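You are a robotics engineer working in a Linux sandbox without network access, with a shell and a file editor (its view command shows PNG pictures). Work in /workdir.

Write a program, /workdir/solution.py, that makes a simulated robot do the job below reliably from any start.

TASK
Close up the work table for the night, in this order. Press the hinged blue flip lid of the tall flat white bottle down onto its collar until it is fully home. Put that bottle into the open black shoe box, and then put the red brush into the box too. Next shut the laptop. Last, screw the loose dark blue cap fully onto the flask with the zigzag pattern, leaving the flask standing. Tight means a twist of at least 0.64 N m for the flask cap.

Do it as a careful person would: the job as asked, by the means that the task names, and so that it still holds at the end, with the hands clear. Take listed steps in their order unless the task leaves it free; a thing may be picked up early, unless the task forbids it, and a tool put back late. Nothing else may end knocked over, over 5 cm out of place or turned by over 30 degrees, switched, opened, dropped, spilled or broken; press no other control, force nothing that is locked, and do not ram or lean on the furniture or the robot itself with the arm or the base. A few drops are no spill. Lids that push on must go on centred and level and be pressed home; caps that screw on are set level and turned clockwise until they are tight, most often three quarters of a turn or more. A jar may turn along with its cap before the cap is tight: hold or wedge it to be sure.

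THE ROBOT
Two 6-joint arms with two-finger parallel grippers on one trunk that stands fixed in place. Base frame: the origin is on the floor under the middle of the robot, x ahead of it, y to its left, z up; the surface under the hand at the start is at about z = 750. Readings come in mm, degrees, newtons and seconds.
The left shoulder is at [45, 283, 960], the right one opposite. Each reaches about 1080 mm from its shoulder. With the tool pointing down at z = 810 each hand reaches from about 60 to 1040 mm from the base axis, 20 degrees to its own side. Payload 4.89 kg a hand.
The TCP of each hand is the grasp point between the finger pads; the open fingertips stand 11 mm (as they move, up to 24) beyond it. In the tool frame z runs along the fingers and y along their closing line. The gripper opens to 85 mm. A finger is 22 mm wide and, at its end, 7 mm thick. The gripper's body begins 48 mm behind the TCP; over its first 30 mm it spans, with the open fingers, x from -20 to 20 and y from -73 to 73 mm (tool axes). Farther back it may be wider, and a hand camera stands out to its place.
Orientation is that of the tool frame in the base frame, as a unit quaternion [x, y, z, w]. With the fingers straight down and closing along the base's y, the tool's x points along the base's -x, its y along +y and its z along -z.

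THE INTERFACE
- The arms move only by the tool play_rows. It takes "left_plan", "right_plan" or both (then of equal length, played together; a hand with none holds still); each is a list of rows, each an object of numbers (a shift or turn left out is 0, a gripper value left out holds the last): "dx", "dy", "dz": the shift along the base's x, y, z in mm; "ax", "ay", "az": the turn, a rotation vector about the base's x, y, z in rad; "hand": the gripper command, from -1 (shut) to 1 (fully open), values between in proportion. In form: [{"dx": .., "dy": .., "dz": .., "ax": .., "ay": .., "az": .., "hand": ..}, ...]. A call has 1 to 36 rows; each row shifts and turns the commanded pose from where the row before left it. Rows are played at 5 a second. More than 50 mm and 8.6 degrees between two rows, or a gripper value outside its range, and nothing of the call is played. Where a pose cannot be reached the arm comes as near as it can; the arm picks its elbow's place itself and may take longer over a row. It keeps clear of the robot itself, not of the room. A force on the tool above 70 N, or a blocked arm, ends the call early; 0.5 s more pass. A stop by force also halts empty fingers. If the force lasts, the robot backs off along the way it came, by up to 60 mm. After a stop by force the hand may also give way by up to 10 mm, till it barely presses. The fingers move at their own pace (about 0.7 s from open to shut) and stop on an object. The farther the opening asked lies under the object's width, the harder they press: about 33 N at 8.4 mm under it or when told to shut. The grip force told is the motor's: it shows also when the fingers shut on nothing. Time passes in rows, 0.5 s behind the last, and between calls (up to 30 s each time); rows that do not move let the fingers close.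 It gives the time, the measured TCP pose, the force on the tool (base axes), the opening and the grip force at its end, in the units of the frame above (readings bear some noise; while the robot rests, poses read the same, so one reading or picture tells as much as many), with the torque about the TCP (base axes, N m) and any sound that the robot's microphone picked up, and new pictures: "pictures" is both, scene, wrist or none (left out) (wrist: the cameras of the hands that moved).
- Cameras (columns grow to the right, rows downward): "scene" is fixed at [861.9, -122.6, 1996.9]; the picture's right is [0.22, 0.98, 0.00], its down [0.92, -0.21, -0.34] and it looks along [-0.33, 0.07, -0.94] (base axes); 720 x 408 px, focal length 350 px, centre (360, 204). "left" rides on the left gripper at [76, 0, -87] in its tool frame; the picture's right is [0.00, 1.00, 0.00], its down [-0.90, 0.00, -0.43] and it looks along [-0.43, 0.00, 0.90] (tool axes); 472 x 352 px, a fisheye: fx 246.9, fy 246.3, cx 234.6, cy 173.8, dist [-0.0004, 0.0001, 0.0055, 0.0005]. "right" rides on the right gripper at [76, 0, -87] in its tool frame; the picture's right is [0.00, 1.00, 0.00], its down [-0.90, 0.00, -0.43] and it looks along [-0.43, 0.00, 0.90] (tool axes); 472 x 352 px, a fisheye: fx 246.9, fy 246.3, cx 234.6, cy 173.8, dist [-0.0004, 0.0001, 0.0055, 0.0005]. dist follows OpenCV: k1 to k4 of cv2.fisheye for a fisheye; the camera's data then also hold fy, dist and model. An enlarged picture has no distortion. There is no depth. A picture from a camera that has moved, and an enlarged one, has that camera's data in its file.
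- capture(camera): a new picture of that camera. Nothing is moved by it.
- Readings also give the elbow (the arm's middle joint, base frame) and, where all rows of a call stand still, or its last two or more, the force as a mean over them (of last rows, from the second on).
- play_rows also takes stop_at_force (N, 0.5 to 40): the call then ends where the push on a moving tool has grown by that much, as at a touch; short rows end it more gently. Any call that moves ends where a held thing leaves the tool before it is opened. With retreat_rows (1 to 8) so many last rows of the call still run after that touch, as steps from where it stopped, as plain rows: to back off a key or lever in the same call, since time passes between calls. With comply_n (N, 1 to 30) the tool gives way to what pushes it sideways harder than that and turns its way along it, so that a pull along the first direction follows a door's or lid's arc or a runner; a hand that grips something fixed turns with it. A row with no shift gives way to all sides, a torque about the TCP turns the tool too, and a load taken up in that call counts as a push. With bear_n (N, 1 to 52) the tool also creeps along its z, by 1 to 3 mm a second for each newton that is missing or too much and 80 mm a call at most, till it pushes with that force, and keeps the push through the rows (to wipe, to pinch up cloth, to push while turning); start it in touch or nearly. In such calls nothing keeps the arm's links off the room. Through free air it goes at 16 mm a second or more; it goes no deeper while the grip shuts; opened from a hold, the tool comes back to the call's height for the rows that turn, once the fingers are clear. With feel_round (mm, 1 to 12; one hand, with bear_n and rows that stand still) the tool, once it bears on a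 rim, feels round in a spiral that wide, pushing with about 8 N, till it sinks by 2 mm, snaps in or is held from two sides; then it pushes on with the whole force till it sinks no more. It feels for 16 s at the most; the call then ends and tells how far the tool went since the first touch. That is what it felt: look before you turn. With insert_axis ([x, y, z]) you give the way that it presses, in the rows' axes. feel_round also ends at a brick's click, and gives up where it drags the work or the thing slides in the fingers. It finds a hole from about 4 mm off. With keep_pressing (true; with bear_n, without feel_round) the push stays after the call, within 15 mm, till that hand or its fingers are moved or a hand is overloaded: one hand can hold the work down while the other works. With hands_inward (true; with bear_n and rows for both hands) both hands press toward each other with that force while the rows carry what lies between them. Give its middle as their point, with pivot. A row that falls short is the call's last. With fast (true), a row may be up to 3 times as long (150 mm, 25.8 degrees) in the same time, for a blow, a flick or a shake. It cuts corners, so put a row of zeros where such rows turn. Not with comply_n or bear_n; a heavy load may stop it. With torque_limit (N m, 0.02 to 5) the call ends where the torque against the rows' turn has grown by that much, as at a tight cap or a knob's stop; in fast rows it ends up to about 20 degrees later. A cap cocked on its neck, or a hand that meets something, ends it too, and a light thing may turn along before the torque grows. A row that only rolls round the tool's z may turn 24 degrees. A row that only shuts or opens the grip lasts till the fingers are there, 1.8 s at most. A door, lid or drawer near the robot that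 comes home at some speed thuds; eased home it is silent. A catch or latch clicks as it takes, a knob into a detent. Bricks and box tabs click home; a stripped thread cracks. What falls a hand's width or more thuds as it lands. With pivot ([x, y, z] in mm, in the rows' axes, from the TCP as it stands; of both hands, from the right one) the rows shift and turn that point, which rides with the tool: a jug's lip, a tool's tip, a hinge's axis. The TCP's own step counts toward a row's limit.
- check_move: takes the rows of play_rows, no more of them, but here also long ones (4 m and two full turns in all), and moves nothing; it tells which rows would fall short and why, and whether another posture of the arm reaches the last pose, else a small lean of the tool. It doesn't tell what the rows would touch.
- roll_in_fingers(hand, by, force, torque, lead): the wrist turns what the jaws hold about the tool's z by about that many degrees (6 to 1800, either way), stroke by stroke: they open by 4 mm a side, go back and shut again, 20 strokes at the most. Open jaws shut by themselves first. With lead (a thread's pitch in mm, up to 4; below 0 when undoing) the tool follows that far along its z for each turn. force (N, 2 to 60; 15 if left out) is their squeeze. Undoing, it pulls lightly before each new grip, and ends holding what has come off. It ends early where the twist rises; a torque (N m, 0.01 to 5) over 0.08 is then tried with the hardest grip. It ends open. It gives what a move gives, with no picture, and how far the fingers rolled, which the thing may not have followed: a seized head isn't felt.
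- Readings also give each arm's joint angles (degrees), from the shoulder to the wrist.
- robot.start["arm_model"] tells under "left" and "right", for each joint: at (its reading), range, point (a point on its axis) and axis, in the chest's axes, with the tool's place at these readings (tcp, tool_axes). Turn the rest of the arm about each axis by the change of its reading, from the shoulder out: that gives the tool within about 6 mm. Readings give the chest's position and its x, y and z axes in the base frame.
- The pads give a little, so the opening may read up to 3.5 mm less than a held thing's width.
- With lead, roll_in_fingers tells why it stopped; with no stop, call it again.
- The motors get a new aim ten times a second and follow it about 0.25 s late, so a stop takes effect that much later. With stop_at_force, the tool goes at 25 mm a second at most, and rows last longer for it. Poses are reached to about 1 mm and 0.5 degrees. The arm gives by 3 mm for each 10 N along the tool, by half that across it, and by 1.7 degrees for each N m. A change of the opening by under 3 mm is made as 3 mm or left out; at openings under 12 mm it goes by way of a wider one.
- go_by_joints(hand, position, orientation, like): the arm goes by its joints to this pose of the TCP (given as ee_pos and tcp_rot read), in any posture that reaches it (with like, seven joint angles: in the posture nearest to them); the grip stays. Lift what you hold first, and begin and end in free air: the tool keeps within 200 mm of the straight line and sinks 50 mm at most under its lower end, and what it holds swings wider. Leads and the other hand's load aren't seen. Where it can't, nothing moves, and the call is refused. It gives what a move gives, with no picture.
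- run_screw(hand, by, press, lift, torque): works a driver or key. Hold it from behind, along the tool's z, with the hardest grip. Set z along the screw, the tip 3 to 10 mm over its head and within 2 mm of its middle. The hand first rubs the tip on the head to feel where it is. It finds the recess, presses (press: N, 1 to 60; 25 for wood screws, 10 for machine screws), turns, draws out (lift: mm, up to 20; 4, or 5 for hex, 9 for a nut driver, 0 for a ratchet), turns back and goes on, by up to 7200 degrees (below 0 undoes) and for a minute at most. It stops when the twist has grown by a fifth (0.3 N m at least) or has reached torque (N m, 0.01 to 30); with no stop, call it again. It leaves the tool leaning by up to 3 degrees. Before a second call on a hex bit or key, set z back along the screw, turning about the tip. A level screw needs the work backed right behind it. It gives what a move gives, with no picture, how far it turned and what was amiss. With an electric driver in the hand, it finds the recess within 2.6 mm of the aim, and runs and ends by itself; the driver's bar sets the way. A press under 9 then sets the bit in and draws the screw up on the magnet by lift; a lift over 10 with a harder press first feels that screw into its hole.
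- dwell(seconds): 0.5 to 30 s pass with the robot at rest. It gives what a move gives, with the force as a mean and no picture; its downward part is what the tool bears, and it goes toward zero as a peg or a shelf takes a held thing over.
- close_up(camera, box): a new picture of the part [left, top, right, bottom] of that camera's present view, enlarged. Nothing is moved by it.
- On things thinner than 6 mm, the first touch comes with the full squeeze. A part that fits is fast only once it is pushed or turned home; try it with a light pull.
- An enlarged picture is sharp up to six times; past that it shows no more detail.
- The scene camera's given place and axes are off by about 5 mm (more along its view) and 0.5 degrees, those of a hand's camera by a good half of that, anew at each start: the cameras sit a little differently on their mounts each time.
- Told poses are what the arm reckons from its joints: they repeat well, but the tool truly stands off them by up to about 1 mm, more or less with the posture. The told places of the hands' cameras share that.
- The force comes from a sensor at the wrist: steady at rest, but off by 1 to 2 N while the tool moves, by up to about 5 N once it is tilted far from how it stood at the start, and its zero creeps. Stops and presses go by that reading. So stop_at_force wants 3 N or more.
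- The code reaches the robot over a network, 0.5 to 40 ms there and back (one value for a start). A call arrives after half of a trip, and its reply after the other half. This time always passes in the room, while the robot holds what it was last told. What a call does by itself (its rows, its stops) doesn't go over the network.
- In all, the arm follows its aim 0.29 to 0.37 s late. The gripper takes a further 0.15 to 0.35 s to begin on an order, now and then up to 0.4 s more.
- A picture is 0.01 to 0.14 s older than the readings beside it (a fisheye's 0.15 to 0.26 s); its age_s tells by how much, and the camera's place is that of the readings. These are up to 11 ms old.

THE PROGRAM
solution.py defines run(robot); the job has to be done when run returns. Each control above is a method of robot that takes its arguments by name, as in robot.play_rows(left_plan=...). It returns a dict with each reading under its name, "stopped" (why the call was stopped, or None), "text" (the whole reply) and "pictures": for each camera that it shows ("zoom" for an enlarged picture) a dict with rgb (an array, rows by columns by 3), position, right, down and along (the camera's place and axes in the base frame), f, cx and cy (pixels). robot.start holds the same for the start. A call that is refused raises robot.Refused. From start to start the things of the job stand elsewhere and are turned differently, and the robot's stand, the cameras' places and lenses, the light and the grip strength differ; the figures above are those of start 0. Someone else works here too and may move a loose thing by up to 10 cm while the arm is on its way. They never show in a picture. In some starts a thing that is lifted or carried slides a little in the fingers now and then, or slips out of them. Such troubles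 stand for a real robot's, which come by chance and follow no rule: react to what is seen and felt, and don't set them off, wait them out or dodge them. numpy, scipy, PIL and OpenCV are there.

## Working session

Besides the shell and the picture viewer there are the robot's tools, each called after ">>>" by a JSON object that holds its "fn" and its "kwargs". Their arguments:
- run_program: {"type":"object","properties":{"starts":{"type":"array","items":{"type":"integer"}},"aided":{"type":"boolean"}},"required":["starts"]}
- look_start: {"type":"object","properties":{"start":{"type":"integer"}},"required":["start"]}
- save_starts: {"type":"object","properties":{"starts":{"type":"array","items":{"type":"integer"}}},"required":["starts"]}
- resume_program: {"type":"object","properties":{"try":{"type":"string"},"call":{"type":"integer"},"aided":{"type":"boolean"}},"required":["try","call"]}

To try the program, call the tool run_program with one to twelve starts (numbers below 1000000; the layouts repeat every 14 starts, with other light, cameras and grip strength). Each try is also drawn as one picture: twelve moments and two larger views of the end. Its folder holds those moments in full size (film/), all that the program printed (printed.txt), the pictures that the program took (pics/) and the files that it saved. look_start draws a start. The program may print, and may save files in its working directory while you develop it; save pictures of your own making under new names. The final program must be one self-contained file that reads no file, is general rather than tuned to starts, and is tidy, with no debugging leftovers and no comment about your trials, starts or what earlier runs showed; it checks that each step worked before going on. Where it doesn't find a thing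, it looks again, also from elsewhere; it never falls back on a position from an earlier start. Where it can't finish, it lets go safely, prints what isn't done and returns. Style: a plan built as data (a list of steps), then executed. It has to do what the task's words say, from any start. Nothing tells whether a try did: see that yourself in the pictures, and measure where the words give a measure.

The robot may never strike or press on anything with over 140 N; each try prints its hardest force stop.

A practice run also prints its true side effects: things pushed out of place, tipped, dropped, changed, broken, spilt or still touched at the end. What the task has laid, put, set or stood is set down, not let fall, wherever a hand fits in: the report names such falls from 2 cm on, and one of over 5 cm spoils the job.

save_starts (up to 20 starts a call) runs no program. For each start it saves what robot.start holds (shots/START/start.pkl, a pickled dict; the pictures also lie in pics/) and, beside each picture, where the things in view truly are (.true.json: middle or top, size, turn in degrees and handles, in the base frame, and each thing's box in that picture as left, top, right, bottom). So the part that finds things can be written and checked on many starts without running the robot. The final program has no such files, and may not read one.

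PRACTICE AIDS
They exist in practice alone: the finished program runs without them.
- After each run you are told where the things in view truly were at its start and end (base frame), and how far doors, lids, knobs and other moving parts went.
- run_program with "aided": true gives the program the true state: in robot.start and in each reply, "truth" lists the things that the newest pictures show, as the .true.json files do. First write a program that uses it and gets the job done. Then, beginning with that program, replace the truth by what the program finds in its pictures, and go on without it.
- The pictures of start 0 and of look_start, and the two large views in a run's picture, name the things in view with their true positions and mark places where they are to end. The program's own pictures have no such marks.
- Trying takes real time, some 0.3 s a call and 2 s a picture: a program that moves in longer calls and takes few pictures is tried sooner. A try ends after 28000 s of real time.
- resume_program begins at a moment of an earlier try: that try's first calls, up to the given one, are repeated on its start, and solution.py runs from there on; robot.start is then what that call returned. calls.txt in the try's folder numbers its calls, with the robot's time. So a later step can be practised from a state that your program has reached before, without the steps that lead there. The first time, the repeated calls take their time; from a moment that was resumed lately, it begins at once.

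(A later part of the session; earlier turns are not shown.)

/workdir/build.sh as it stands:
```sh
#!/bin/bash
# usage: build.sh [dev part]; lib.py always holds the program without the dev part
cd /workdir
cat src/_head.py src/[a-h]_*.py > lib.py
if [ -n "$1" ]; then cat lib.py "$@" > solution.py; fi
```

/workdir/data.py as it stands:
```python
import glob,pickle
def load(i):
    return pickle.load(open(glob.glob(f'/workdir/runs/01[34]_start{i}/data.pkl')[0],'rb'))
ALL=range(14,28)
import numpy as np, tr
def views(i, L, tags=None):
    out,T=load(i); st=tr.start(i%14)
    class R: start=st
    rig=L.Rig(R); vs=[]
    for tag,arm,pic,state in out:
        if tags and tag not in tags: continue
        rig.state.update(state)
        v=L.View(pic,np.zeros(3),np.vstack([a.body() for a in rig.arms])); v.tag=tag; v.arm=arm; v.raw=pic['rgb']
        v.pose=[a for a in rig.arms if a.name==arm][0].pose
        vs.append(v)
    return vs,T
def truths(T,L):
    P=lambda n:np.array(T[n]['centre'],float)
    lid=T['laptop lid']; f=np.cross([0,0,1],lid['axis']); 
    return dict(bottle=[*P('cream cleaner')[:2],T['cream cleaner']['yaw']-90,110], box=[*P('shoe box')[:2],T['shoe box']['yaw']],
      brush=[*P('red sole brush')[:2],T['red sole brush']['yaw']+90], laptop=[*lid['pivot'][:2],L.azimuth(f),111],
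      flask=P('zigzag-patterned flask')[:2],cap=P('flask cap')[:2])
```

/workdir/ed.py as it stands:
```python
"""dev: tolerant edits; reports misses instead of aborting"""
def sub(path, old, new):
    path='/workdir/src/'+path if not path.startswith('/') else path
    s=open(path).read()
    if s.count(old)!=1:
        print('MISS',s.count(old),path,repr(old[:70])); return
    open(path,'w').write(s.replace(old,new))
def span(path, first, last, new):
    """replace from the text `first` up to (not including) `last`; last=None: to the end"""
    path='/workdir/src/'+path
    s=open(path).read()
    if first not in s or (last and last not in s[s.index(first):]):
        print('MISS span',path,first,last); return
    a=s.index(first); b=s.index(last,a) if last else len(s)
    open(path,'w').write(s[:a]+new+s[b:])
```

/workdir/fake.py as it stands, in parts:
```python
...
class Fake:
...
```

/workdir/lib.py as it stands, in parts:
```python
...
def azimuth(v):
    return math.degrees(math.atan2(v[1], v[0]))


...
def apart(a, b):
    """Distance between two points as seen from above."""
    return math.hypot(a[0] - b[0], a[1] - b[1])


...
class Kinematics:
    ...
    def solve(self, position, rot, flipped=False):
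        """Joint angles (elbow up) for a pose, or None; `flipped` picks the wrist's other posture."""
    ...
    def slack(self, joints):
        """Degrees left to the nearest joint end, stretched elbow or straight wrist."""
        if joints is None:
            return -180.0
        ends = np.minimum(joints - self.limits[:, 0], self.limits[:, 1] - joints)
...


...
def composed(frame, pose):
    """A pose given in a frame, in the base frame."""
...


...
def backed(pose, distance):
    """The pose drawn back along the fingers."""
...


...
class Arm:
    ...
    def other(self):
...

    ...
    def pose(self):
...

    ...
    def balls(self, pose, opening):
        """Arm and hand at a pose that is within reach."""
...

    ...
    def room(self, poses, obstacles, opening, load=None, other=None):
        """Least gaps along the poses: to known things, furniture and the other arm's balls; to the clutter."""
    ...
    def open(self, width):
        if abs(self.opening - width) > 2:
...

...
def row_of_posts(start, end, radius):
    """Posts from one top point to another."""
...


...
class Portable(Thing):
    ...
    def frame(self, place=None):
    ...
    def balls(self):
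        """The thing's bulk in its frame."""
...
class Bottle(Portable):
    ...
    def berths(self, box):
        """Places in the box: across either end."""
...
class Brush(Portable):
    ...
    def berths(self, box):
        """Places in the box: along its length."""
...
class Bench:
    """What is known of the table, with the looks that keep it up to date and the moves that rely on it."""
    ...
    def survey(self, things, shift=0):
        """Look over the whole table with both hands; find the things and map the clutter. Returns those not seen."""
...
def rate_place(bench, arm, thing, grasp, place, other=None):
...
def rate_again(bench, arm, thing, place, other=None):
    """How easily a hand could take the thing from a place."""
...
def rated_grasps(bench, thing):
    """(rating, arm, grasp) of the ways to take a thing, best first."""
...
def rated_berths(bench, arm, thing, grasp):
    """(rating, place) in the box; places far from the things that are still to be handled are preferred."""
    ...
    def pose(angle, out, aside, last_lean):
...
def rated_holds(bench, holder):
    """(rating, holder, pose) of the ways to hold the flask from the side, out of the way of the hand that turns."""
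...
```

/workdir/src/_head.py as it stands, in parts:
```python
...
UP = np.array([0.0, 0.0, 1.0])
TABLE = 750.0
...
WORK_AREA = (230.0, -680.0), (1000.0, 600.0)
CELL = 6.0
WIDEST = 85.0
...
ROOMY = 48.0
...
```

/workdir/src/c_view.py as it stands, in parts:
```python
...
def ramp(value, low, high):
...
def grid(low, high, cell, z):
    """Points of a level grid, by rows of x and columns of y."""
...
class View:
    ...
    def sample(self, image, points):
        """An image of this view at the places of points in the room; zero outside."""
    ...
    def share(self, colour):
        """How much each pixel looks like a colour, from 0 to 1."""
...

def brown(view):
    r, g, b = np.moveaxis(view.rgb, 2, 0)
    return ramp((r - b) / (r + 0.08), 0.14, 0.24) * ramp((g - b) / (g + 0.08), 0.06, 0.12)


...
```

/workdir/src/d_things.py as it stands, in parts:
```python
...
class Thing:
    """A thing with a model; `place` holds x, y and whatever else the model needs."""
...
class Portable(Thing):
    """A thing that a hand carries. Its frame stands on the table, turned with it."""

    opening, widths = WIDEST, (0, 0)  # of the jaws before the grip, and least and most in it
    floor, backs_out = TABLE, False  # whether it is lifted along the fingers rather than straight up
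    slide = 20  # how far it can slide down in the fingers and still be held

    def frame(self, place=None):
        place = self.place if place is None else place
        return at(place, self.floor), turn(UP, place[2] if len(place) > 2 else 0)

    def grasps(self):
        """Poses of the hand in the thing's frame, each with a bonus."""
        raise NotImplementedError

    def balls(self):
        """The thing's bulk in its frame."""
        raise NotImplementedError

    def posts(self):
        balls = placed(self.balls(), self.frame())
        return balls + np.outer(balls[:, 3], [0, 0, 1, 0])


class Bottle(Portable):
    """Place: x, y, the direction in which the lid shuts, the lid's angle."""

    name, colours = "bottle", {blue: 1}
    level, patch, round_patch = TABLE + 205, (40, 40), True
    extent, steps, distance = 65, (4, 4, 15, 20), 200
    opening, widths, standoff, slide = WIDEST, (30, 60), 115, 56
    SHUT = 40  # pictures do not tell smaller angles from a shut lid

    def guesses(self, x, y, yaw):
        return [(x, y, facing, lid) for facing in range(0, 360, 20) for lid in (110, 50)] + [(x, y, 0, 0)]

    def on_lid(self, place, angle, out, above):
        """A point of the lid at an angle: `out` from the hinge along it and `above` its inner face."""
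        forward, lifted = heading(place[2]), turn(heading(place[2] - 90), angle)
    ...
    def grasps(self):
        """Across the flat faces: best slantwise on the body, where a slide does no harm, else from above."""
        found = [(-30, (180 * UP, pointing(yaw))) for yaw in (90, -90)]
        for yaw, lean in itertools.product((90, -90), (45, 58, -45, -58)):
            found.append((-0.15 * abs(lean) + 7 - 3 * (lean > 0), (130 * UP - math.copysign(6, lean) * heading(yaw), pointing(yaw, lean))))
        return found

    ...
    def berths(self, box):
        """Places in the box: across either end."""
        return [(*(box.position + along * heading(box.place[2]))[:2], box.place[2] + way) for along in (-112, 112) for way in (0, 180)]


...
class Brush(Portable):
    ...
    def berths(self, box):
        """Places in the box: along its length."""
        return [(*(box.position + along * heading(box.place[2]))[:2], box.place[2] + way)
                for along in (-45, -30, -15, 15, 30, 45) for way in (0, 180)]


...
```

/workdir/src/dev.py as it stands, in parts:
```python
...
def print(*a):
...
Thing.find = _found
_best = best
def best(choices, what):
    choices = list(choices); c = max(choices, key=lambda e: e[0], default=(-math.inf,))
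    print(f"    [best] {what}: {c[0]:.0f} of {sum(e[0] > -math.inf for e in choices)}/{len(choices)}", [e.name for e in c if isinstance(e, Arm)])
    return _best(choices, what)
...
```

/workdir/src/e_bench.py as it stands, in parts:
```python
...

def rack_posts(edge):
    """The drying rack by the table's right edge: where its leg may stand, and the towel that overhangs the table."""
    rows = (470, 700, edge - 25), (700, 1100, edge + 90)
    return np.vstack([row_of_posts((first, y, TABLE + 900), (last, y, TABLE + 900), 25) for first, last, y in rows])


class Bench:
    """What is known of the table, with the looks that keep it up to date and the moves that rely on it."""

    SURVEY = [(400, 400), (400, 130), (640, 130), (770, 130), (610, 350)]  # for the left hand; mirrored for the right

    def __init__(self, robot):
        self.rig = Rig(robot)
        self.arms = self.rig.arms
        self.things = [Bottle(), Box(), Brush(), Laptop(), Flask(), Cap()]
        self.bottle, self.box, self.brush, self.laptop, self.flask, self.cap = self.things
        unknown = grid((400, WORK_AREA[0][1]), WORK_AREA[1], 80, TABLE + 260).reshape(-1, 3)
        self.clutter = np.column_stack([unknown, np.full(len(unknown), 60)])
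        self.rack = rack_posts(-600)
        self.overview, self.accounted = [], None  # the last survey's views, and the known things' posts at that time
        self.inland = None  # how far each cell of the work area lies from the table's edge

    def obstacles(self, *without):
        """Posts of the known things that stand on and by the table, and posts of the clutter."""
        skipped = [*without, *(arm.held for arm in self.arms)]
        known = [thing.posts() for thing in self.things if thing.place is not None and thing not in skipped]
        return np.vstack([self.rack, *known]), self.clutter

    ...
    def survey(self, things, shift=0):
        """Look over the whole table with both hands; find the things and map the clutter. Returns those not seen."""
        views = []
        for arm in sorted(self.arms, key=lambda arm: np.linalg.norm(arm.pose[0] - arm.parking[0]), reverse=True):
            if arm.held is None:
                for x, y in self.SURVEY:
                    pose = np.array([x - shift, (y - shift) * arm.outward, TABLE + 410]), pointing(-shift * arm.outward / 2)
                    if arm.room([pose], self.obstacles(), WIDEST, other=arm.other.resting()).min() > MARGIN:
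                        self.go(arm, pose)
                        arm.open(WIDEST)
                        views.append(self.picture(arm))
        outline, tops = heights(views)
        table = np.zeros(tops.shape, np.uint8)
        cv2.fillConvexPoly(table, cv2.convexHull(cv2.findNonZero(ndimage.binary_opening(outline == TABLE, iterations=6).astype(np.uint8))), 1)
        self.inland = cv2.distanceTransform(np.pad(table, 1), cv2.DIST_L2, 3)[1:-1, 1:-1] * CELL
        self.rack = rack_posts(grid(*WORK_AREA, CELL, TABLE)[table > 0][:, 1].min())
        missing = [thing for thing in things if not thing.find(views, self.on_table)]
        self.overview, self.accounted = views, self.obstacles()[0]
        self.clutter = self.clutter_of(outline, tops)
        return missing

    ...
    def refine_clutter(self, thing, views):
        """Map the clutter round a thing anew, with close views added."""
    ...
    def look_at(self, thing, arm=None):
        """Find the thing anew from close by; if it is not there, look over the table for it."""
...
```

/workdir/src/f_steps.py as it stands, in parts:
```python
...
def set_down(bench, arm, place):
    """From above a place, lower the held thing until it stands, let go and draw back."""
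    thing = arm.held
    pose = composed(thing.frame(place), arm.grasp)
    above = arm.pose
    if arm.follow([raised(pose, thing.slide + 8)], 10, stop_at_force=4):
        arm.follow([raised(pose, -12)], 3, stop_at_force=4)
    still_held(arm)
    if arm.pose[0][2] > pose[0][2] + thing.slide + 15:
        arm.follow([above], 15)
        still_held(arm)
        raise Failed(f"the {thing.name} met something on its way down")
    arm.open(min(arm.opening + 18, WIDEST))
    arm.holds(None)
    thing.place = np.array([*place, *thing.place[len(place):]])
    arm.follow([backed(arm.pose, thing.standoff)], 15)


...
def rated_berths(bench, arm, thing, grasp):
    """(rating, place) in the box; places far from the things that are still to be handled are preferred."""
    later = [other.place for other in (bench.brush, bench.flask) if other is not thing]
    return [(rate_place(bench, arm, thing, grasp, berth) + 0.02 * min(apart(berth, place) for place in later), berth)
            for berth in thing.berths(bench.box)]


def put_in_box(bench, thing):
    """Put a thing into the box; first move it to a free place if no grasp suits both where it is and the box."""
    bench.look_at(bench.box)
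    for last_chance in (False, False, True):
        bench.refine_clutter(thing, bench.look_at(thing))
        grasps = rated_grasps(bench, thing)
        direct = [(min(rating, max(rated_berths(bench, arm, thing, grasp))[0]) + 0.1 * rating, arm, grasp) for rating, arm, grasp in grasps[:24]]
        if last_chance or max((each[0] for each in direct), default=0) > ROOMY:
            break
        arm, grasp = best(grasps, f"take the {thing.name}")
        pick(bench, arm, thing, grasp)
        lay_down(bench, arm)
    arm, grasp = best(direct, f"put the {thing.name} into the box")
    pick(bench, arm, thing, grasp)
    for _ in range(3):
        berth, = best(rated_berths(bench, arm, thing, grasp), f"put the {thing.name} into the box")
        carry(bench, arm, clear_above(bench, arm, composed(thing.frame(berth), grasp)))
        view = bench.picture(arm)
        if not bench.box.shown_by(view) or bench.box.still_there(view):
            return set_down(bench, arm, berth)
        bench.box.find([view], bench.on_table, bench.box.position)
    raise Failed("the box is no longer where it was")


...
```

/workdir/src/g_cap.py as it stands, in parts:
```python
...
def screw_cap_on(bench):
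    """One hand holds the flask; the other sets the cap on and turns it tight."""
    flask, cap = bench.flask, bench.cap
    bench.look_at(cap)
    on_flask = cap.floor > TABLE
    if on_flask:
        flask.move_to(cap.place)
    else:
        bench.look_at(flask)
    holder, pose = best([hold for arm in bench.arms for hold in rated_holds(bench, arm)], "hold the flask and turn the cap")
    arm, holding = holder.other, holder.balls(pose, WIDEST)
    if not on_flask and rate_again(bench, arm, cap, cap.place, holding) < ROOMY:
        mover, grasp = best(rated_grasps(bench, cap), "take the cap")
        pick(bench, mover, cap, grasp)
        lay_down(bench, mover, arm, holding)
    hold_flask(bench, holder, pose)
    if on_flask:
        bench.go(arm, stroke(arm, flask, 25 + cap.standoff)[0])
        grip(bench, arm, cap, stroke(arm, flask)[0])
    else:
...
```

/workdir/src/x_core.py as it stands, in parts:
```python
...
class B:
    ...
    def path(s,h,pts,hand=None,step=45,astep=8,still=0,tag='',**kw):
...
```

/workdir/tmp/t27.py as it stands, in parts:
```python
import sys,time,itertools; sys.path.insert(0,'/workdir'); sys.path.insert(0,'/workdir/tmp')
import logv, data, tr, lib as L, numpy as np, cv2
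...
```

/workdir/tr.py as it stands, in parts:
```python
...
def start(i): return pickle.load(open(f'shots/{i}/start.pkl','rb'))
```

```bash
cd /workdir && cat > tmp/t32.py <<'E'
import sys,time,pickle,os; sys.path.insert(0,'/workdir')
import data, tr, fake, lib as L, numpy as np, cv2
from scipy import ndimage
np.set_printoptions(precision=1,suppress=True,linewidth=200)
def bench_of(i, verbose=False):
    vs,T=data.views(i,L,('survey',)); vs=[v for v in vs if not (v.pose[0][0]>790 and abs(v.pose[0][1])>300)]
    b=L.Bench(fake.Fake(tr.start(i%14),L.Kinematics))
    it=iter(vs); b.SURVEY=[(400,400)]*(len(vs)//2); b.picture=lambda arm: next(it); go=b.go; b.go=lambda *a:None
    miss=b.survey(b.things); b.go=go; del b.SURVEY
    tt=data.truths(T,L)
    if verbose:
        print(i,'edge',b.rack[0,1]+25,' '.join(f'{t.name} q{t.quality:.2f} e{np.hypot(*(t.place[:2]-tt[t.name][:2])):.0f}' if t.place is not None else t.name+' NONE' for t in b.things))
    return b,T
def plan(b):
    thing=b.bottle; thing.place[3]=0
    grasps=L.rated_grasps(b,thing)
    direct=sorted([(min(r,max(L.rated_berths(b,a,thing,g))[0])+0.1*r,a.name,round(np.degrees(np.arcsin(g[1][2,0]))),round(r)) for r,a,g in grasps[:24]],reverse=True)
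    print('   bottle',[(round(d[0]),*d[1:]) for d in direct if d[0]>-1e9][:5])
    thing.place[:3]=thing.berths(b.box)[0]; t=time.time()
    hs=[h for a in b.arms for h in L.rated_holds(b,a)]
    r,h,p=max(hs,key=lambda e:e[0])
    print('   hold',round(r),h.name,round(L.azimuth(p[1][:,2])),'cap again',L.rate_again(b,h.other,b.cap,b.cap.place,h.balls(p,85)),round(time.time()-t,1),'s')
if __name__=='__main__':
    for i in map(int,sys.argv[1:]):
        b,T=bench_of(i,True); plan(b)
E
(python3 tmp/t32.py 14 15 16 17 18 19 20 > tmp/a.txt 2>&1 & python3 tmp/t32.py 21 22 23 24 25 26 27 > tmp/b.txt 2>&1; wait); cat tmp/a.txt tmp/b.txt
```

```text
14 edge -638.0 bottle q0.71 e5 box q0.99 e3 brush q0.82 e3 laptop q0.92 e10 flask q0.91 e3 cap q0.74 e4
   bottle [(34, 'left', 0, 30), (34, 'left', 0, 30)]
   hold 101 left -60 cap again -inf 0.2 s
15 edge -638.0 bottle q0.75 e1 box q0.99 e1 brush q0.83 e2 laptop q0.87 e8 flask q0.94 e2 cap q0.71 e1
   bottle [(31, 'left', 0, 28), (31, 'left', 0, 28)]
   hold 137 left -40 cap again 57.05057846299215 0.5 s
16 edge -608.0 bottle q0.67 e1 box q0.99 e2 brush q0.85 e1 laptop q0.88 e8 flask q0.90 e2 cap q0.52 e2
   bottle [(32, 'right', 0, 29), (31, 'right', 0, 28), (29, 'left', 0, 27), (27, 'left', 0, 25)]
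   hold 127 left -60 cap again -36.7710720897903 0.4 s
17 edge -530.0 bottle q0.74 e2 box q0.97 e2 brush q0.82 e2 laptop q0.90 e9 flask q0.80 e3 cap q0.73 e2
   bottle [(32, 'right', 0, 29), (32, 'right', 0, 29), (29, 'left', 0, 26), (26, 'left', 0, 24)]
   hold 121 left -150 cap again 39.57158682877621 0.5 s
18 edge -572.0 bottle q0.79 e3 box q0.97 e4 brush q0.66 e5 laptop q0.87 e6 flask q0.87 e2 cap q0.68 e2
   bottle [(34, 'right', 0, 30), (34, 'right', 0, 30), (34, 'left', 0, 30), (32, 'left', 0, 29)]
   hold 137 left 0 cap again 58.015437338697694 0.5 s
19 edge -638.0 bottle q0.72 e4 box q0.98 e3 brush q0.83 e4 laptop q0.88 e9 flask q0.93 e2 cap q0.77 e3
   bottle [(34, 'left', 0, 30), (32, 'left', 0, 29)]
   hold 127 left -60 cap again -70.8223279679786 0.4 s
20 edge -680.0 bottle q0.66 e3 box q0.99 e4 brush q0.67 e5 laptop q0.86 e9 flask q0.93 e2 cap q0.79 e2
   bottle [(32, 'left', 0, 29), (32, 'left', 0, 29)]
   hold 138 left 0 cap again 58.01615640226666 0.5 s
21 edge -638.0 bottle q0.79 e3 box q0.98 e4 brush q0.81 e4 laptop q0.87 e6 flask q0.89 e2 cap q0.79 e1
   bottle [(34, 'right', 0, 30), (34, 'right', 0, 30), (34, 'left', 0, 30), (34, 'left', 0, 30)]
   hold 138 left 10 cap again 58.23065281745452 0.5 s
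22 edge -638.0 bottle q0.69 e1 box q0.98 e2 brush q0.80 e2 laptop q0.90 e7 flask q0.93 e1 cap q0.72 e0
   bottle [(33, 'left', 0, 30), (32, 'left', 0, 29)]
   hold 135 left 0 cap again 59.75606011875324 0.5 s
23 edge -596.0 bottle q0.74 e2 box q0.99 e4 brush q0.77 e3 laptop q0.85 e8 flask q0.86 e3 cap q0.75 e4
   bottle [(33, 'left', 0, 30), (33, 'left', 0, 30)]
   hold 137 left -50 cap again 58.475588568334885 0.5 s
24 edge -632.0 bottle q0.63 e4 box q0.98 e5 brush q0.78 e1 laptop q0.82 e7 flask q0.66 e1 cap q0.68 e2
   bottle [(30, 'left', 0, 27), (28, 'left', 0, 25)]
   hold 138 left 0 cap again 43.048814634281264 0.5 s
25 edge -680.0 bottle q0.62 e2 box q0.98 e3 brush q0.79 e1 laptop q0.83 e8 flask q0.86 e3 cap q0.71 e3
   bottle [(32, 'left', 0, 29)]
   hold 111 left -90 cap again -inf 0.2 s
26 edge -614.0 bottle q0.79 e5 box q0.99 e4 brush q0.79 e2 laptop q0.88 e6 flask q0.95 e4 cap q0.75 e4
   bottle [(32, 'left', 0, 29)]
   hold 98 left -60 cap again 57.20120659451749 0.5 s
27 edge -632.0 bottle q0.74 e5 box q0.99 e5 brush q0.81 e4 laptop q0.90 e9 flask q0.95 e5 cap q0.70 e5
   bottle [(34, 'left', 0, 30)]
   hold 137 left -20 cap again 59.648034241136926 0.5 s
```

```bash
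cd /workdir && python3 - <<'E'
from ed import *
p='e_bench.py'
span(p,'def rack_posts','class Bench','''class Rack:
    """The drying rack by the table's right edge: a leaning pink leg, and a towel that overhangs the table."""

    LEAN = np.array([-0.02, 0.05, 1.0])

    def __init__(self):
        self.foot = np.array([490, -630, TABLE])  # until it is seen, as near as it can stand to the arm

    def find(self, views):
        feet = grid((380, -850), (700, -560), 6, TABLE)
        legs = [feet + height * self.LEAN for height in range(0, 400, 50)]
        votes = sum(view.sample(view.share(pink) * view.seen, points) for view in views for points in legs)
        if votes.max() > 6:
            self.foot = feet[votes > 0.85 * votes.max()].mean(axis=0)

    def posts(self):
        top = self.foot + 900 * UP
        return np.vstack([[*(top + [-10, 25, 0]), 35], row_of_posts(top + [230, 105, 0], top + [650, 105, 0], 45)])


''')
sub(p,'self.rack = rack_posts(-600)','self.rack = Rack()')
sub(p,'np.vstack([self.rack, *known])','np.vstack([self.rack.posts(), *known])')
sub(p,'self.rack = rack_posts(grid(*WORK_AREA, CELL, TABLE)[table > 0][:, 1].min())','self.rack.find(views)')
sub('c_view.py','def brown(view)','''def pink(view):
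    r, g, b = np.moveaxis(view.rgb, 2, 0)
    return ramp((r - g) / (r + 0.1), 0.07, 0.15) * ramp(np.abs(g - b), 0.09, 0.05)


def brown(view)''')
E
./build.sh src/dev.py; sed -i "s/'edge',b.rack\[0,1\]+25/'rack',b.rack.foot[:2]/" tmp/t32.py
cat > tmp/t33.py <<'E'
import sys; sys.path.insert(0,'/workdir/tmp')
from t32 import *
for i in data.ALL:
    vs,T=data.views(i,L,('survey',)); vs=[v for v in vs if not (v.pose[0][0]>790 and abs(v.pose[0][1])>300)]
    r=L.Rack(); r.find(vs); feet=L.grid((380, -850), (700, -560), 6, 750)
    votes = sum(view.sample(view.share(L.pink) * view.seen, feet+h*r.LEAN) for view in vs for h in range(0,400,50))
    print(i,r.foot[:2],votes.max().round(1),end=' | ')
b,T=bench_of(19); thing=b.bottle; thing.place[3]=0
for a in b.arms:
  for bonus,g in thing.grasps():
    pose=L.composed(thing.frame(),g); poses=[L.backed(pose,d) for d in (0,57,115)]
    print(a.name,round(L.azimuth(pose[1][:,2])),round(np.degrees(np.arcsin(g[1][2,0]))),[round(a.model.slack(a.model.solve(*p))) for p in poses],a.room(poses,b.obstacles(thing),85,None,a.other.parked),[round(L.rate_place(b,a,thing,g,be),0) for be in thing.berths(b.box)])
E
python3 tmp/t33.py
```

```text
14 [ 569.2 -705.7] 21.0 | 15 [ 518.7 -695.6] 20.0 | 16 [ 517.4 -695. ] 20.0 | 17 [ 516.5 -699.3] 19.3 | 18 [ 514.6 -650.6] 22.3 | 19 [ 518.5 -698.5] 20.0 | 20 [ 514.9 -752.2] 16.0 | 21 [ 519.  -701.8] 19.0 | 22 [ 567.9 -700.5] 21.0 | 23 [ 518.2 -652. ] 22.0 | 24 [ 522.3 -697.5] 20.0 | 25 [ 564.3 -749.1] 17.0 | 26 [ 512.  -695.1] 20.0 | 27 [ 565.8 -698.9] 20.6 | left 0 0 [22, 22, 22] [45. 45.] [np.float64(54.0), np.float64(54.0), np.float64(58.0), np.float64(58.0)]
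left 0 0 [51, 56, 62] [45. 45.] [np.float64(54.0), np.float64(54.0), np.float64(58.0), np.float64(58.0)]
left 118 -45 [10, 9, 8] [45. 45.] [-inf, -inf, -inf, -inf]
left 118 -58 [6, 5, 2] [-inf -inf] [-inf, -inf, -inf, -inf]
left -62 45 [18, 13, 10] [45. 45.] [-inf, -inf, -inf, -inf]
left -62 58 [15, 6, -1] [-inf -inf] [-inf, -inf, -inf, -inf]
left -62 -45 [18, 13, 10] [45. 45.] [-inf, -inf, -inf, -inf]
left -62 -58 [15, 6, -1] [-inf -inf] [-inf, -inf, -inf, -inf]
left 118 45 [59, 46, 30] [45. 45.] [-inf, -inf, -inf, -inf]
left 118 58 [47, 31, 2] [-inf -inf] [-inf, -inf, -inf, -inf]
right 0 0 [52, 57, 63] [45. 45.] [-inf, -inf, -inf, -inf]
right 0 0 [52, 57, 63] [45. 45.] [-inf, -inf, -inf, -inf]
right 118 -45 [34, 35, 37] [45. 45.] [-inf, -inf, -inf, -inf]
right 118 -58 [23, 26, 28] [45.  44.4] [-inf, -inf, -inf, -inf]
right -62 45 [40, 41, 43] [41.2 45. ] [-inf, -inf, -inf, -inf]
right -62 58 [31, 33, 36] [ 2.9 45. ] [-inf, -inf, -inf, -inf]
right -62 -45 [40, 41, 43] [41. 45.] [-inf, -inf, -inf, -inf]
right -62 -58 [31, 33, 33] [ 2.8 45. ] [-inf, -inf, -inf, -inf]
right 118 45 [34, 35, 37] [45. 45.] [-inf, -inf, -inf, -inf]
right 118 58 [23, 26, 28] [45.  44.6] [-inf, -inf, -inf, -inf]
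```

```bash
cd /workdir && python3 - <<'E'
from ed import *
p='d_things.py'
sub(p,'(130 * UP - math.copysign','(136 * UP - math.copysign')
sub(p,'for along in (-112, 112) for way','for along in (-112, -100, 100, 112) for way')
sub(p,'for along in (-45, -30, -15, 15, 30, 45)','for along in (-47, -39, -30, -15, 15, 30, 39, 47)')
sub(p,'WIDEST, (30, 60), 115, 56','WIDEST, (30, 52), 115, 56')
sub('f_steps.py','arm.open(min(arm.opening + 18, WIDEST))','arm.open(min(thing.widths[1] + 12, WIDEST))')
E
./build.sh src/dev.py; (python3 tmp/t32.py 14 15 16 17 18 19 20 > tmp/a.txt 2>&1 & python3 tmp/t32.py 21 22 23 24 25 26 27 > tmp/b.txt 2>&1; wait); cat tmp/a.txt tmp/b.txt | grep -v rack
```

```text
   bottle [(67, 'left', 45, 61), (65, 'left', 45, 60), (64, 'left', 58, 59), (64, 'left', -45, 58), (62, 'right', 45, 59)]
   hold 112 left -60 cap again -inf 0.2 s
   bottle [(63, 'left', 45, 58), (60, 'left', -45, 55), (58, 'left', 58, 53), (55, 'left', -58, 50), (31, 'left', 0, 28)]
   hold 137 left -40 cap again 57.05057846299215 0.5 s
   bottle [(43, 'right', 45, 39), (41, 'left', 45, 37), (40, 'right', -45, 36), (39, 'left', -45, 35), (37, 'right', 58, 34)]
   hold 127 left -60 cap again -36.7710720897903 0.5 s
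   bottle [(63, 'right', 45, 57), (32, 'right', 0, 29), (32, 'right', 0, 29), (29, 'left', 0, 26), (26, 'left', 0, 24)]
   hold 121 left -150 cap again 39.57158682877621 0.5 s
   bottle [(51, 'right', 45, 46), (51, 'left', 45, 46), (50, 'right', 45, 45), (48, 'left', 45, 44), (48, 'right', 58, 44)]
   hold 137 left 0 cap again 58.015437338697694 0.5 s
   bottle [(67, 'left', 45, 61), (64, 'right', 45, 61), (64, 'right', 45, 60), (64, 'right', -45, 58), (63, 'right', 58, 57)]
   hold 127 left -60 cap again -70.8223279679786 0.4 s
   bottle [(38, 'right', 45, 34), (35, 'left', 45, 32), (34, 'right', -45, 31), (32, 'left', 0, 29), (32, 'left', 0, 29)]
   hold 138 left 0 cap again 58.01615640226666 0.5 s
   bottle [(67, 'left', 45, 61), (63, 'left', 58, 57), (62, 'left', -45, 56), (62, 'left', 45, 56), (60, 'right', -45, 56)]
   hold 138 left 10 cap again 58.23065281745452 0.5 s
   bottle [(56, 'right', -45, 57), (33, 'left', 0, 30), (32, 'left', 0, 29), (19, 'left', 45, 17), (17, 'right', 45, 60)]
   hold 135 left 0 cap again 59.75606011875324 0.5 s
   bottle [(67, 'left', 45, 61), (65, 'left', 58, 59), (63, 'left', -45, 57), (62, 'left', 45, 56), (60, 'left', 58, 54)]
   hold 137 left -50 cap again 58.475588568334885 0.5 s
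   bottle [(47, 'right', -45, 42), (46, 'left', 45, 42), (45, 'left', -45, 40), (30, 'left', 0, 27), (28, 'left', 0, 25)]
   hold 138 left 0 cap again 43.048814634281264 0.5 s
   bottle [(61, 'left', -45, 56), (59, 'left', -58, 54), (56, 'right', -58, 54), (55, 'right', -45, 58), (50, 'right', 45, 61)]
   hold 111 left -90 cap again -inf 0.2 s
   bottle [(58, 'right', -58, 53), (58, 'right', -45, 55), (57, 'left', -45, 52), (32, 'left', 0, 29), (-31, 'left', 45, -28)]
   hold 98 left -60 cap again 57.20120659451749 0.5 s
   bottle [(64, 'left', 45, 58), (59, 'left', -45, 53), (56, 'right', -45, 51), (51, 'right', 45, 54), (34, 'left', 0, 30)]
   hold 137 left -20 cap again 59.648034241136926 0.5 s
```

```bash
cd /workdir && python3 - <<'E'
from ed import *
sub('e_bench.py','*(arm.held for arm in self.arms)]','*(arm.held for arm in self.arms if arm.grasp is not None)]')
p='f_steps.py'
sub(p,'''        direct = [(min(rating, max(rated_berths(bench, arm, thing, grasp))[0]) + 0.1 * rating, arm, grasp) for rating, arm, grasp in grasps[:24]]
        if last_chance or max((each[0] for each in direct), default=0) > ROOMY:''','''        direct = [(rating + 3 * min(max(rated_berths(bench, arm, thing, grasp))[0] - ROOMY, 0), arm, grasp) for rating, arm, grasp in grasps[:16]]
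        if last_chance or any(each[0] > grasps[0][0] - thing.patience for each in direct):''')
sub(p,'''    return [(rate_place(bench, arm, thing, grasp, berth) + 0.02 * min(apart(berth, place) for place in later), berth)''',
'''    return [(rate_place(bench, arm, thing, grasp, berth) + 0.02 * min(apart(berth, place) - 400 for place in later)
             + 0.1 * (apart(berth, bench.box.place) - thing.off_middle), berth)''')
p='d_things.py'
sub(p,'''    slide = 20  #''','''    patience, off_middle = 8, 40  # the rating given up to save a second carry; its usual place in the box
    slide = 20  #''')
sub(p,'''WIDEST, (30, 52), 115, 56
''','''WIDEST, (30, 52), 115, 56
    patience, off_middle = 35, 106
''')
p='g_cap.py'
sub(p,'''    bench.look_at(cap)
    on_flask''','''    bench.refine_clutter(cap, bench.look_at(cap))
    on_flask''')
sub(p,'''        bench.look_at(flask)
    holder''','''        bench.refine_clutter(flask, bench.look_at(flask))
    holder''')
sub(p,'cap.place, holding) < ROOMY','cap.place, holding) < 30')
sub('dev.py',"[e.name for e in c if isinstance(e, Arm)])","[e.name for e in c if isinstance(e, Arm)], [round(math.degrees(math.asin(e[1][2, 0]))) for e in c if isinstance(e, tuple) and np.shape(e[1]) == (3, 3)])")
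sub('dev.py',"_best = best","""_still = Thing.still_there
def _stilled(self, view, *a):
    ok = _still(self, view, *a)
    if not ok or self.quality < 0.4: print(f"    [still {_N[0]}] {self.name} {ok} q{self.quality:.2f}")
    return ok
Thing.still_there = _stilled
_best = best""")
E
./build.sh src/dev.py
```

```text
(no output)
```

>>> {"fn": "run_program", "kwargs": {"starts": [2,3,4,6,7,11], "aided": true}}

```text
start 2: the program ran to its end; ended at 525 s after 316 calls; force stops 0; side effects: none; picture: runs/019_start2/film.png
truly, at the start (base frame, mm): cream cleaner flip lid middle [496.0, -111.0, 974.0], turned to 110.0 degrees (shut 0.0, open 150.0); cream cleaner middle [488.0, -140.0, 853.0], turned -15.0 degrees; shoe box middle [509.0, 306.0, 808.0], turned -146.0 degrees; red sole brush middle [676.0, 9.0, 770.0], turned 78.0 degrees; laptop lid middle [728.0, 268.0, 866.0], turned to 111.0 degrees (shut 0.0, open 111.0); zigzag-patterned flask middle [412.0, -243.0, 850.0], turned -95.0 degrees; foam cleaner pump middle [646.0, 77.0, 908.0], slid to -0.0 (shut 0.0, open 13.0); pump collar middle [650.0, 79.0, 823.0], turned -60.0 degrees; foam cleaner bottle middle [650.0, 79.0, 812.0], turned -60.0 degrees; laptop grave key middle [784.0, 115.0, 765.0], slid to -0.0 (shut 0.0, open 2.0); laptop one key middle [789.0, 134.0, 765.0], slid to -0.0 (shut 0.0, open 2.0); long-handled scouring brush middle [832.0, 38.0, 767.0], turned 83.0 degrees; laptop two key middle [794.0, 152.0, 765.0], slid to -0.0 (shut 0.0, open 2.0)
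truly, at the end (base frame, mm): cream cleaner flip lid middle [426.0, 249.0, 964.0], turned to -0.0 degrees (shut 0.0, open 150.0); cream cleaner middle [426.0, 249.0, 857.0], turned 126.0 degrees; shoe box middle [509.0, 306.0, 808.0], turned -146.0 degrees; red sole brush middle [676.0, 9.0, 770.0], turned 78.0 degrees; laptop lid middle [728.0, 268.0, 866.0], turned to 111.0 degrees (shut 0.0, open 111.0); zigzag-patterned flask middle [412.0, -243.0, 850.0], turned -95.0 degrees
truly, parts that move: cream cleaner flip lid turns from 0 (shut) to 150 (open) degrees: 110 at the start, -0 to 110 on the way, -0 at the end; laptop lid turns from 0 (shut) to 111 (open) degrees: 111 at the start, 111 to 111 on the way, 111 at the end; foam cleaner pump slides from 0 (shut) to 13 (open) mm: -0 at the start, -0 to -0 on the way, -0 at the end; laptop grave key slides from 0 (shut) to 2 (open) mm: -0 at the start, -0 to -0 on the way, -0 at the end; laptop one key slides from 0 (shut) to 2 (open) mm: -0 at the start, -0 to -0 on the way, -0 at the end; laptop two key slides from 0 (shut) to 2 (open) mm: -0 at the start, -0 to -0 on the way, -0 at the end; laptop three key slides from 0 (shut) to 2 (open) mm: -0 at the start, -0 to -0 on the way, -0 at the end; laptop tab key slides from 0 (shut) to 2 (open) mm: -0 at the start, -0 to -0 on the way, -0 at the end
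1. find the things on the table
2. press the bottle's flip lid home
  the flip lid was pressed down to +0.1 mm from home
3. put the bottle into the box
4. put the brush into the box
  the brush is no longer where it was
  the brush is no longer where it was
  the brush is no longer where it was
  the brush is no longer where it was
  the brush is no longer where it was
  the brush is no longer where it was
Not done: put the brush into the box; shut the laptop; screw the cap onto the flask

start 3: the program ran to its end; ended at 941 s after 479 calls; force stops 0; side effects: none; picture: runs/019_start3/film.png
truly, at the start (base frame, mm): cream cleaner flip lid middle [499.0, -155.0, 974.0], turned to 110.0 degrees (shut 0.0, open 150.0); cream cleaner middle [471.0, -168.0, 853.0], turned -66.0 degrees; shoe box middle [433.0, 177.0, 808.0], turned -104.0 degrees; red sole brush middle [676.0, 9.0, 770.0], turned 79.0 degrees; laptop lid middle [727.0, 268.0, 866.0], turned to 111.0 degrees (shut 0.0, open 111.0); zigzag-patterned flask middle [345.0, -115.0, 850.0], turned -172.0 degrees; foam cleaner pump middle [646.0, 77.0, 908.0], slid to -0.0 (shut 0.0, open 13.0); pump collar middle [650.0, 79.0, 823.0], turned -60.0 degrees; foam cleaner bottle middle [650.0, 79.0, 812.0], turned -60.0 degrees; stiff nylon shoe brush middle [675.0, -408.0, 768.0], turned 99.0 degrees; narrow detail brush middle [682.0, -327.0, 755.0], turned 107.0 degrees; steel bowl middle [687.0, -143.0, 798.0], turned 90.0 degrees; tongue of the black left trainer middle [698.0, -581.0, 838.0], turned to -0.0 degrees (shut 0.0, open 50.0); horsehair shoe brush middle [671.0, -476.0, 772.0], turned 99.0 degrees; flask cap middle [450.0, -350.0, 761.0], turned 90.0 degrees
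truly, at the end (base frame, mm): cream cleaner flip lid middle [406.0, 79.0, 964.0], turned to -0.0 degrees (shut 0.0, open 150.0); cream cleaner middle [407.0, 79.0, 857.0], turned -16.0 degrees; shoe box middle [433.0, 177.0, 808.0], turned -104.0 degrees; red sole brush middle [444.0, 215.0, 774.0], turned -15.0 degrees; laptop lid middle [873.0, 228.0, 771.0], turned to -0.0 degrees (shut 0.0, open 111.0); zigzag-patterned flask middle [346.0, -119.0, 850.0], turned -173.0 degrees
truly, parts that move: cream cleaner flip lid turns from 0 (shut) to 150 (open) degrees: 110 at the start, -0 to 110 on the way, -0 at the end; laptop lid turns from 0 (shut) to 111 (open) degrees: 111 at the start, -0 to 111 on the way, -0 at the end; foam cleaner pump slides from 0 (shut) to 13 (open) mm: -0 at the start, -0 to -0 on the way, -0 at the end; tongue of the black left trainer turns from 0 (shut) to 50 (open) degrees: -0 at the start, -0 to -0 on the way, -0 at the end; laptop esc key slides from 0 (shut) to 2 (open) mm: -0 at the start, -0 to -0 on the way, -0 at the end; laptop f one key slides from 0 (shut) to 2 (open) mm: -0 at the start, -0 to -0 on the way, -0 at the end; laptop f two key slides from 0 (shut) to 2 (open) mm: -0 at the start, -0 to -0 on the way, -0 at the end; laptop grave key slides from 0 (shut) to 2 (open) mm: -0 at the start, -0 to -0 on the way, -0 at the end
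1. find the things on the table
2. press the bottle's flip lid home
  the flip lid was pressed down to +0.2 mm from home
3. put the bottle into the box
4. put the brush into the box
5. shut the laptop
  the laptop's lid was pressed down to +1.7 mm from shut
6. screw the cap onto the flask
  the cap slipped out of the fingers
  the cap was turned by 387 degrees, up to a twist of 0.02 N m
  the cap did not run onto its thread
  the flask is no longer where it was
  the flask is no longer where it was
  the flask is no longer where it was
  the flask is no longer where it was
Not done: screw the cap onto the flask

start 4: the program ran to its end; ended at 580 s after 357 calls; force stops 0; side effects: none; picture: runs/019_start4/film.png
truly, at the start (base frame, mm): cream cleaner flip lid middle [431.0, 110.0, 974.0], turned to 110.0 degrees (shut 0.0, open 150.0); cream cleaner middle [431.0, 79.0, 853.0], turned -1.0 degrees; shoe box middle [429.0, 289.0, 808.0], turned 103.0 degrees; red sole brush middle [676.0, 59.0, 770.0], turned 79.0 degrees; laptop lid middle [727.0, 318.0, 866.0], turned to 111.0 degrees (shut 0.0, open 111.0); zigzag-patterned flask middle [436.0, -89.0, 850.0], turned -26.0 degrees; foam cleaner pump middle [646.0, 127.0, 908.0], slid to -0.0 (shut 0.0, open 13.0); pump collar middle [650.0, 129.0, 823.0], turned -60.0 degrees; foam cleaner bottle middle [650.0, 129.0, 812.0], turned -60.0 degrees
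truly, at the end (base frame, mm): cream cleaner flip lid middle [408.0, 387.0, 964.0], turned to -0.0 degrees (shut 0.0, open 150.0); cream cleaner middle [408.0, 387.0, 857.0], turned 13.0 degrees; shoe box middle [429.0, 289.0, 808.0], turned 103.0 degrees; red sole brush middle [676.0, 59.0, 770.0], turned 79.0 degrees; laptop lid middle [727.0, 318.0, 866.0], turned to 111.0 degrees (shut 0.0, open 111.0); zigzag-patterned flask middle [436.0, -89.0, 850.0], turned -26.0 degrees
truly, parts that move: cream cleaner flip lid turns from 0 (shut) to 150 (open) degrees: 110 at the start, -0 to 110 on the way, -0 at the end; laptop lid turns from 0 (shut) to 111 (open) degrees: 111 at the start, 111 to 111 on the way, 111 at the end; foam cleaner pump slides from 0 (shut) to 13 (open) mm: -0 at the start, -0 to -0 on the way, -0 at the end; tongue of the black right trainer turns from 0 (shut) to 50 (open) degrees: -0 at the start, -0 to -0 on the way, -0 at the end; tongue of the black left trainer turns from 0 (shut) to 50 (open) degrees: -0 at the start, -0 to -0 on the way, -0 at the end; laptop esc key slides from 0 (shut) to 2 (open) mm: -0 at the start, -0 to -0 on the way, -0 at the end; laptop f one key slides from 0 (shut) to 2 (open) mm: -0 at the start, -0 to -0 on the way, -0 at the end; laptop grave key slides from 0 (shut) to 2 (open) mm: -0 at the start, -0 to -0 on the way, -0 at the end
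1. find the things on the table
2. press the bottle's flip lid home
  the flip lid was pressed down to +0.1 mm from home
3. put the bottle into the box
4. put the brush into the box
  the brush is no longer where it was
  the brush is no longer where it was
  the brush is no longer where it was
  the brush is no longer where it was
  the brush is no longer where it was
  the brush is no longer where it was
Not done: put the brush into the box; shut the laptop; screw the cap onto the flask

start 6: the program ran to its end; ended at 648 s after 332 calls; force stops 0; side effects: none; picture: runs/019_start6/film.png
truly, at the start (base frame, mm): cream cleaner flip lid middle [504.0, -11.0, 974.0], turned to 110.0 degrees (shut 0.0, open 150.0); cream cleaner middle [534.0, -11.0, 853.0], turned 90.0 degrees; shoe box middle [596.0, 355.0, 808.0], turned 90.0 degrees; red sole brush middle [676.0, -41.0, 770.0], turned 78.0 degrees; laptop lid middle [728.0, 218.0, 866.0], turned to 111.0 degrees (shut 0.0, open 111.0); zigzag-patterned flask middle [392.0, -107.0, 850.0], turned -31.0 degrees; foam cleaner pump middle [646.0, 27.0, 908.0], slid to -0.0 (shut 0.0, open 13.0); pump collar middle [650.0, 29.0, 823.0], turned -60.0 degrees; steel bowl middle [687.0, -194.0, 798.0], turned 90.0 degrees
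truly, at the end (base frame, mm): cream cleaner flip lid middle [597.0, 456.0, 964.0], turned to -0.0 degrees (shut 0.0, open 150.0); cream cleaner middle [597.0, 456.0, 857.0], turned -1.0 degrees; shoe box middle [596.0, 355.0, 808.0], turned 90.0 degrees; red sole brush middle [676.0, -41.0, 770.0], turned 78.0 degrees; laptop lid middle [728.0, 218.0, 866.0], turned to 111.0 degrees (shut 0.0, open 111.0); zigzag-patterned flask middle [392.0, -107.0, 850.0], turned -31.0 degrees
truly, parts that move: cream cleaner flip lid turns from 0 (shut) to 150 (open) degrees: 110 at the start, -0 to 110 on the way, -0 at the end; laptop lid turns from 0 (shut) to 111 (open) degrees: 111 at the start, 111 to 111 on the way, 111 at the end; foam cleaner pump slides from 0 (shut) to 13 (open) mm: -0 at the start, -0 to -0 on the way, -0 at the end; tongue of the black right trainer turns from 0 (shut) to 50 (open) degrees: -0 at the start, -0 to -0 on the way, -0 at the end; laptop grave key slides from 0 (shut) to 2 (open) mm: -0 at the start, -0 to -0 on the way, -0 at the end; laptop tab key slides from 0 (shut) to 2 (open) mm: -0 at the start, -0 to -0 on the way, -0 at the end; tongue of the black left trainer turns from 0 (shut) to 50 (open) degrees: -0 at the start, -0 to -0 on the way, -0 at the end; laptop one key slides from 0 (shut) to 2 (open) mm: -0 at the start, -0 to -0 on the way, -0 at the end
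1. find the things on the table
2. press the bottle's flip lid home
  the flip lid was pressed down to +0.5 mm from home
3. put the bottle into the box
4. put the brush into the box
  the brush is no longer where it was
  the brush is no longer where it was
  the brush is no longer where it was
  the brush is no longer where it was
  the brush is no longer where it was
  the brush is no longer where it was
Not done: put the brush into the box; shut the laptop; screw the cap onto the flask

start 7: the program ran to its end; ended at 1755 s after 1189 calls; force stops 0; side effects: none; picture: runs/019_start7/film.png
truly, at the start (base frame, mm): cream cleaner flip lid middle [309.0, 92.0, 974.0], turned to 110.0 degrees (shut 0.0, open 150.0); cream cleaner middle [339.0, 94.0, 853.0], turned 93.0 degrees; shoe box middle [398.0, 338.0, 808.0], turned -44.0 degrees; red sole brush middle [676.0, 9.0, 770.0], turned 78.0 degrees; laptop lid middle [728.0, 268.0, 866.0], turned to 111.0 degrees (shut 0.0, open 111.0); zigzag-patterned flask middle [470.0, -91.0, 850.0], turned -54.0 degrees; foam cleaner pump middle [646.0, 77.0, 908.0], slid to -0.0 (shut 0.0, open 13.0); steel bowl middle [687.0, -144.0, 798.0], turned 90.0 degrees; pump collar middle [650.0, 79.0, 823.0], turned -60.0 degrees
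truly, at the end (base frame, mm): cream cleaner flip lid middle [325.0, 409.0, 964.0], turned to -0.0 degrees (shut 0.0, open 150.0); cream cleaner middle [326.0, 409.0, 857.0], turned -134.0 degrees; shoe box middle [398.0, 338.0, 808.0], turned -44.0 degrees; red sole brush middle [676.0, 9.0, 770.0], turned 78.0 degrees; laptop lid middle [728.0, 268.0, 866.0], turned to 111.0 degrees (shut 0.0, open 111.0); zigzag-patterned flask middle [470.0, -91.0, 850.0], turned -54.0 degrees
truly, parts that move: cream cleaner flip lid turns from 0 (shut) to 150 (open) degrees: 110 at the start, -0 to 110 on the way, -0 at the end; laptop lid turns from 0 (shut) to 111 (open) degrees: 111 at the start, 111 to 111 on the way, 111 at the end; foam cleaner pump slides from 0 (shut) to 13 (open) mm: -0 at the start, -0 to -0 on the way, -0 at the end; tongue of the black right trainer turns from 0 (shut) to 50 (open) degrees: -0 at the start, -0 to -0 on the way, -0 at the end; tongue of the black left trainer turns from 0 (shut) to 50 (open) degrees: -0 at the start, -0 to -0 on the way, -0 at the end; laptop esc key slides from 0 (shut) to 2 (open) mm: -0 at the start, -0 to -0 on the way, -0 at the end; laptop f one key slides from 0 (shut) to 2 (open) mm: -0 at the start, -0 to -0 on the way, -0 at the end; laptop f two key slides from 0 (shut) to 2 (open) mm: -0 at the start, -0 to -0 on the way, -0 at the end
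1. find the things on the table
2. press the bottle's flip lid home
  the flip lid was pressed down to +0.1 mm from home
3. put the bottle into the box
  the bottle cannot be seen clearly
  the bottle cannot be seen clearly
  the bottle cannot be seen clearly
  the bottle cannot be seen clearly
  the bottle cannot be seen clearly
  the bottle cannot be seen clearly
Not done: put the bottle into the box; put the brush into the box; shut the laptop; screw the cap onto the flask

start 11: the program ran to its end; ended at 523 s after 316 calls; force stops 0; side effects: none; picture: runs/019_start11/film.png
truly, at the start (base frame, mm): cream cleaner flip lid middle [481.0, -114.0, 974.0], turned to 110.0 degrees (shut 0.0, open 150.0); cream cleaner middle [463.0, -139.0, 853.0], turned -36.0 degrees; shoe box middle [497.0, 350.0, 808.0], turned -56.0 degrees; red sole brush middle [618.0, 124.0, 770.0], turned 97.0 degrees; laptop lid middle [778.0, 218.0, 866.0], turned to 111.0 degrees (shut 0.0, open 111.0); zigzag-patterned flask middle [467.0, -489.0, 850.0], turned -102.0 degrees; foam cleaner pump middle [696.0, 27.0, 908.0], slid to -0.0 (shut 0.0, open 13.0); pump collar middle [700.0, 29.0, 823.0], turned -60.0 degrees; foam cleaner bottle middle [700.0, 29.0, 812.0], turned -60.0 degrees
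truly, at the end (base frame, mm): cream cleaner flip lid middle [554.0, 269.0, 964.0], turned to -0.0 degrees (shut 0.0, open 150.0); cream cleaner middle [554.0, 269.0, 857.0], turned 36.0 degrees; shoe box middle [497.0, 350.0, 808.0], turned -56.0 degrees; red sole brush middle [618.0, 124.0, 770.0], turned 97.0 degrees; laptop lid middle [778.0, 218.0, 866.0], turned to 111.0 degrees (shut 0.0, open 111.0); zigzag-patterned flask middle [467.0, -489.0, 850.0], turned -102.0 degrees
truly, parts that move: cream cleaner flip lid turns from 0 (shut) to 150 (open) degrees: 110 at the start, -0 to 110 on the way, -0 at the end; laptop lid turns from 0 (shut) to 111 (open) degrees: 111 at the start, 111 to 111 on the way, 111 at the end; foam cleaner pump slides from 0 (shut) to 13 (open) mm: -0 at the start, -0 to -0 on the way, -0 at the end; laptop tab key slides from 0 (shut) to 2 (open) mm: -0 at the start, -0 to -0 on the way, -0 at the end; laptop caps key slides from 0 (shut) to 2 (open) mm: -0 at the start, -0 to -0 on the way, -0 at the end; laptop shift key slides from 0 (shut) to 2 (open) mm: -0 at the start, -0 to -0 on the way, -0 at the end; laptop ctrl key slides from 0 (shut) to 2 (open) mm: -0 at the start, -0 to -0 on the way, -0 at the end; laptop space key slides from 0 (shut) to 2 (open) mm: -0 at the start, -0 to -0 on the way, -0 at the end
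1. find the things on the table
2. press the bottle's flip lid home
  the flip lid was pressed down to +0.0 mm from home
3. put the bottle into the box
4. put the brush into the box
  the brush is no longer where it was
  the brush is no longer where it was
  the brush is no longer where it was
  the brush is no longer where it was
  the brush is no longer where it was
  the brush is no longer where it was
Not done: put the brush into the box; shut the laptop; screw the cap onto the flask
```

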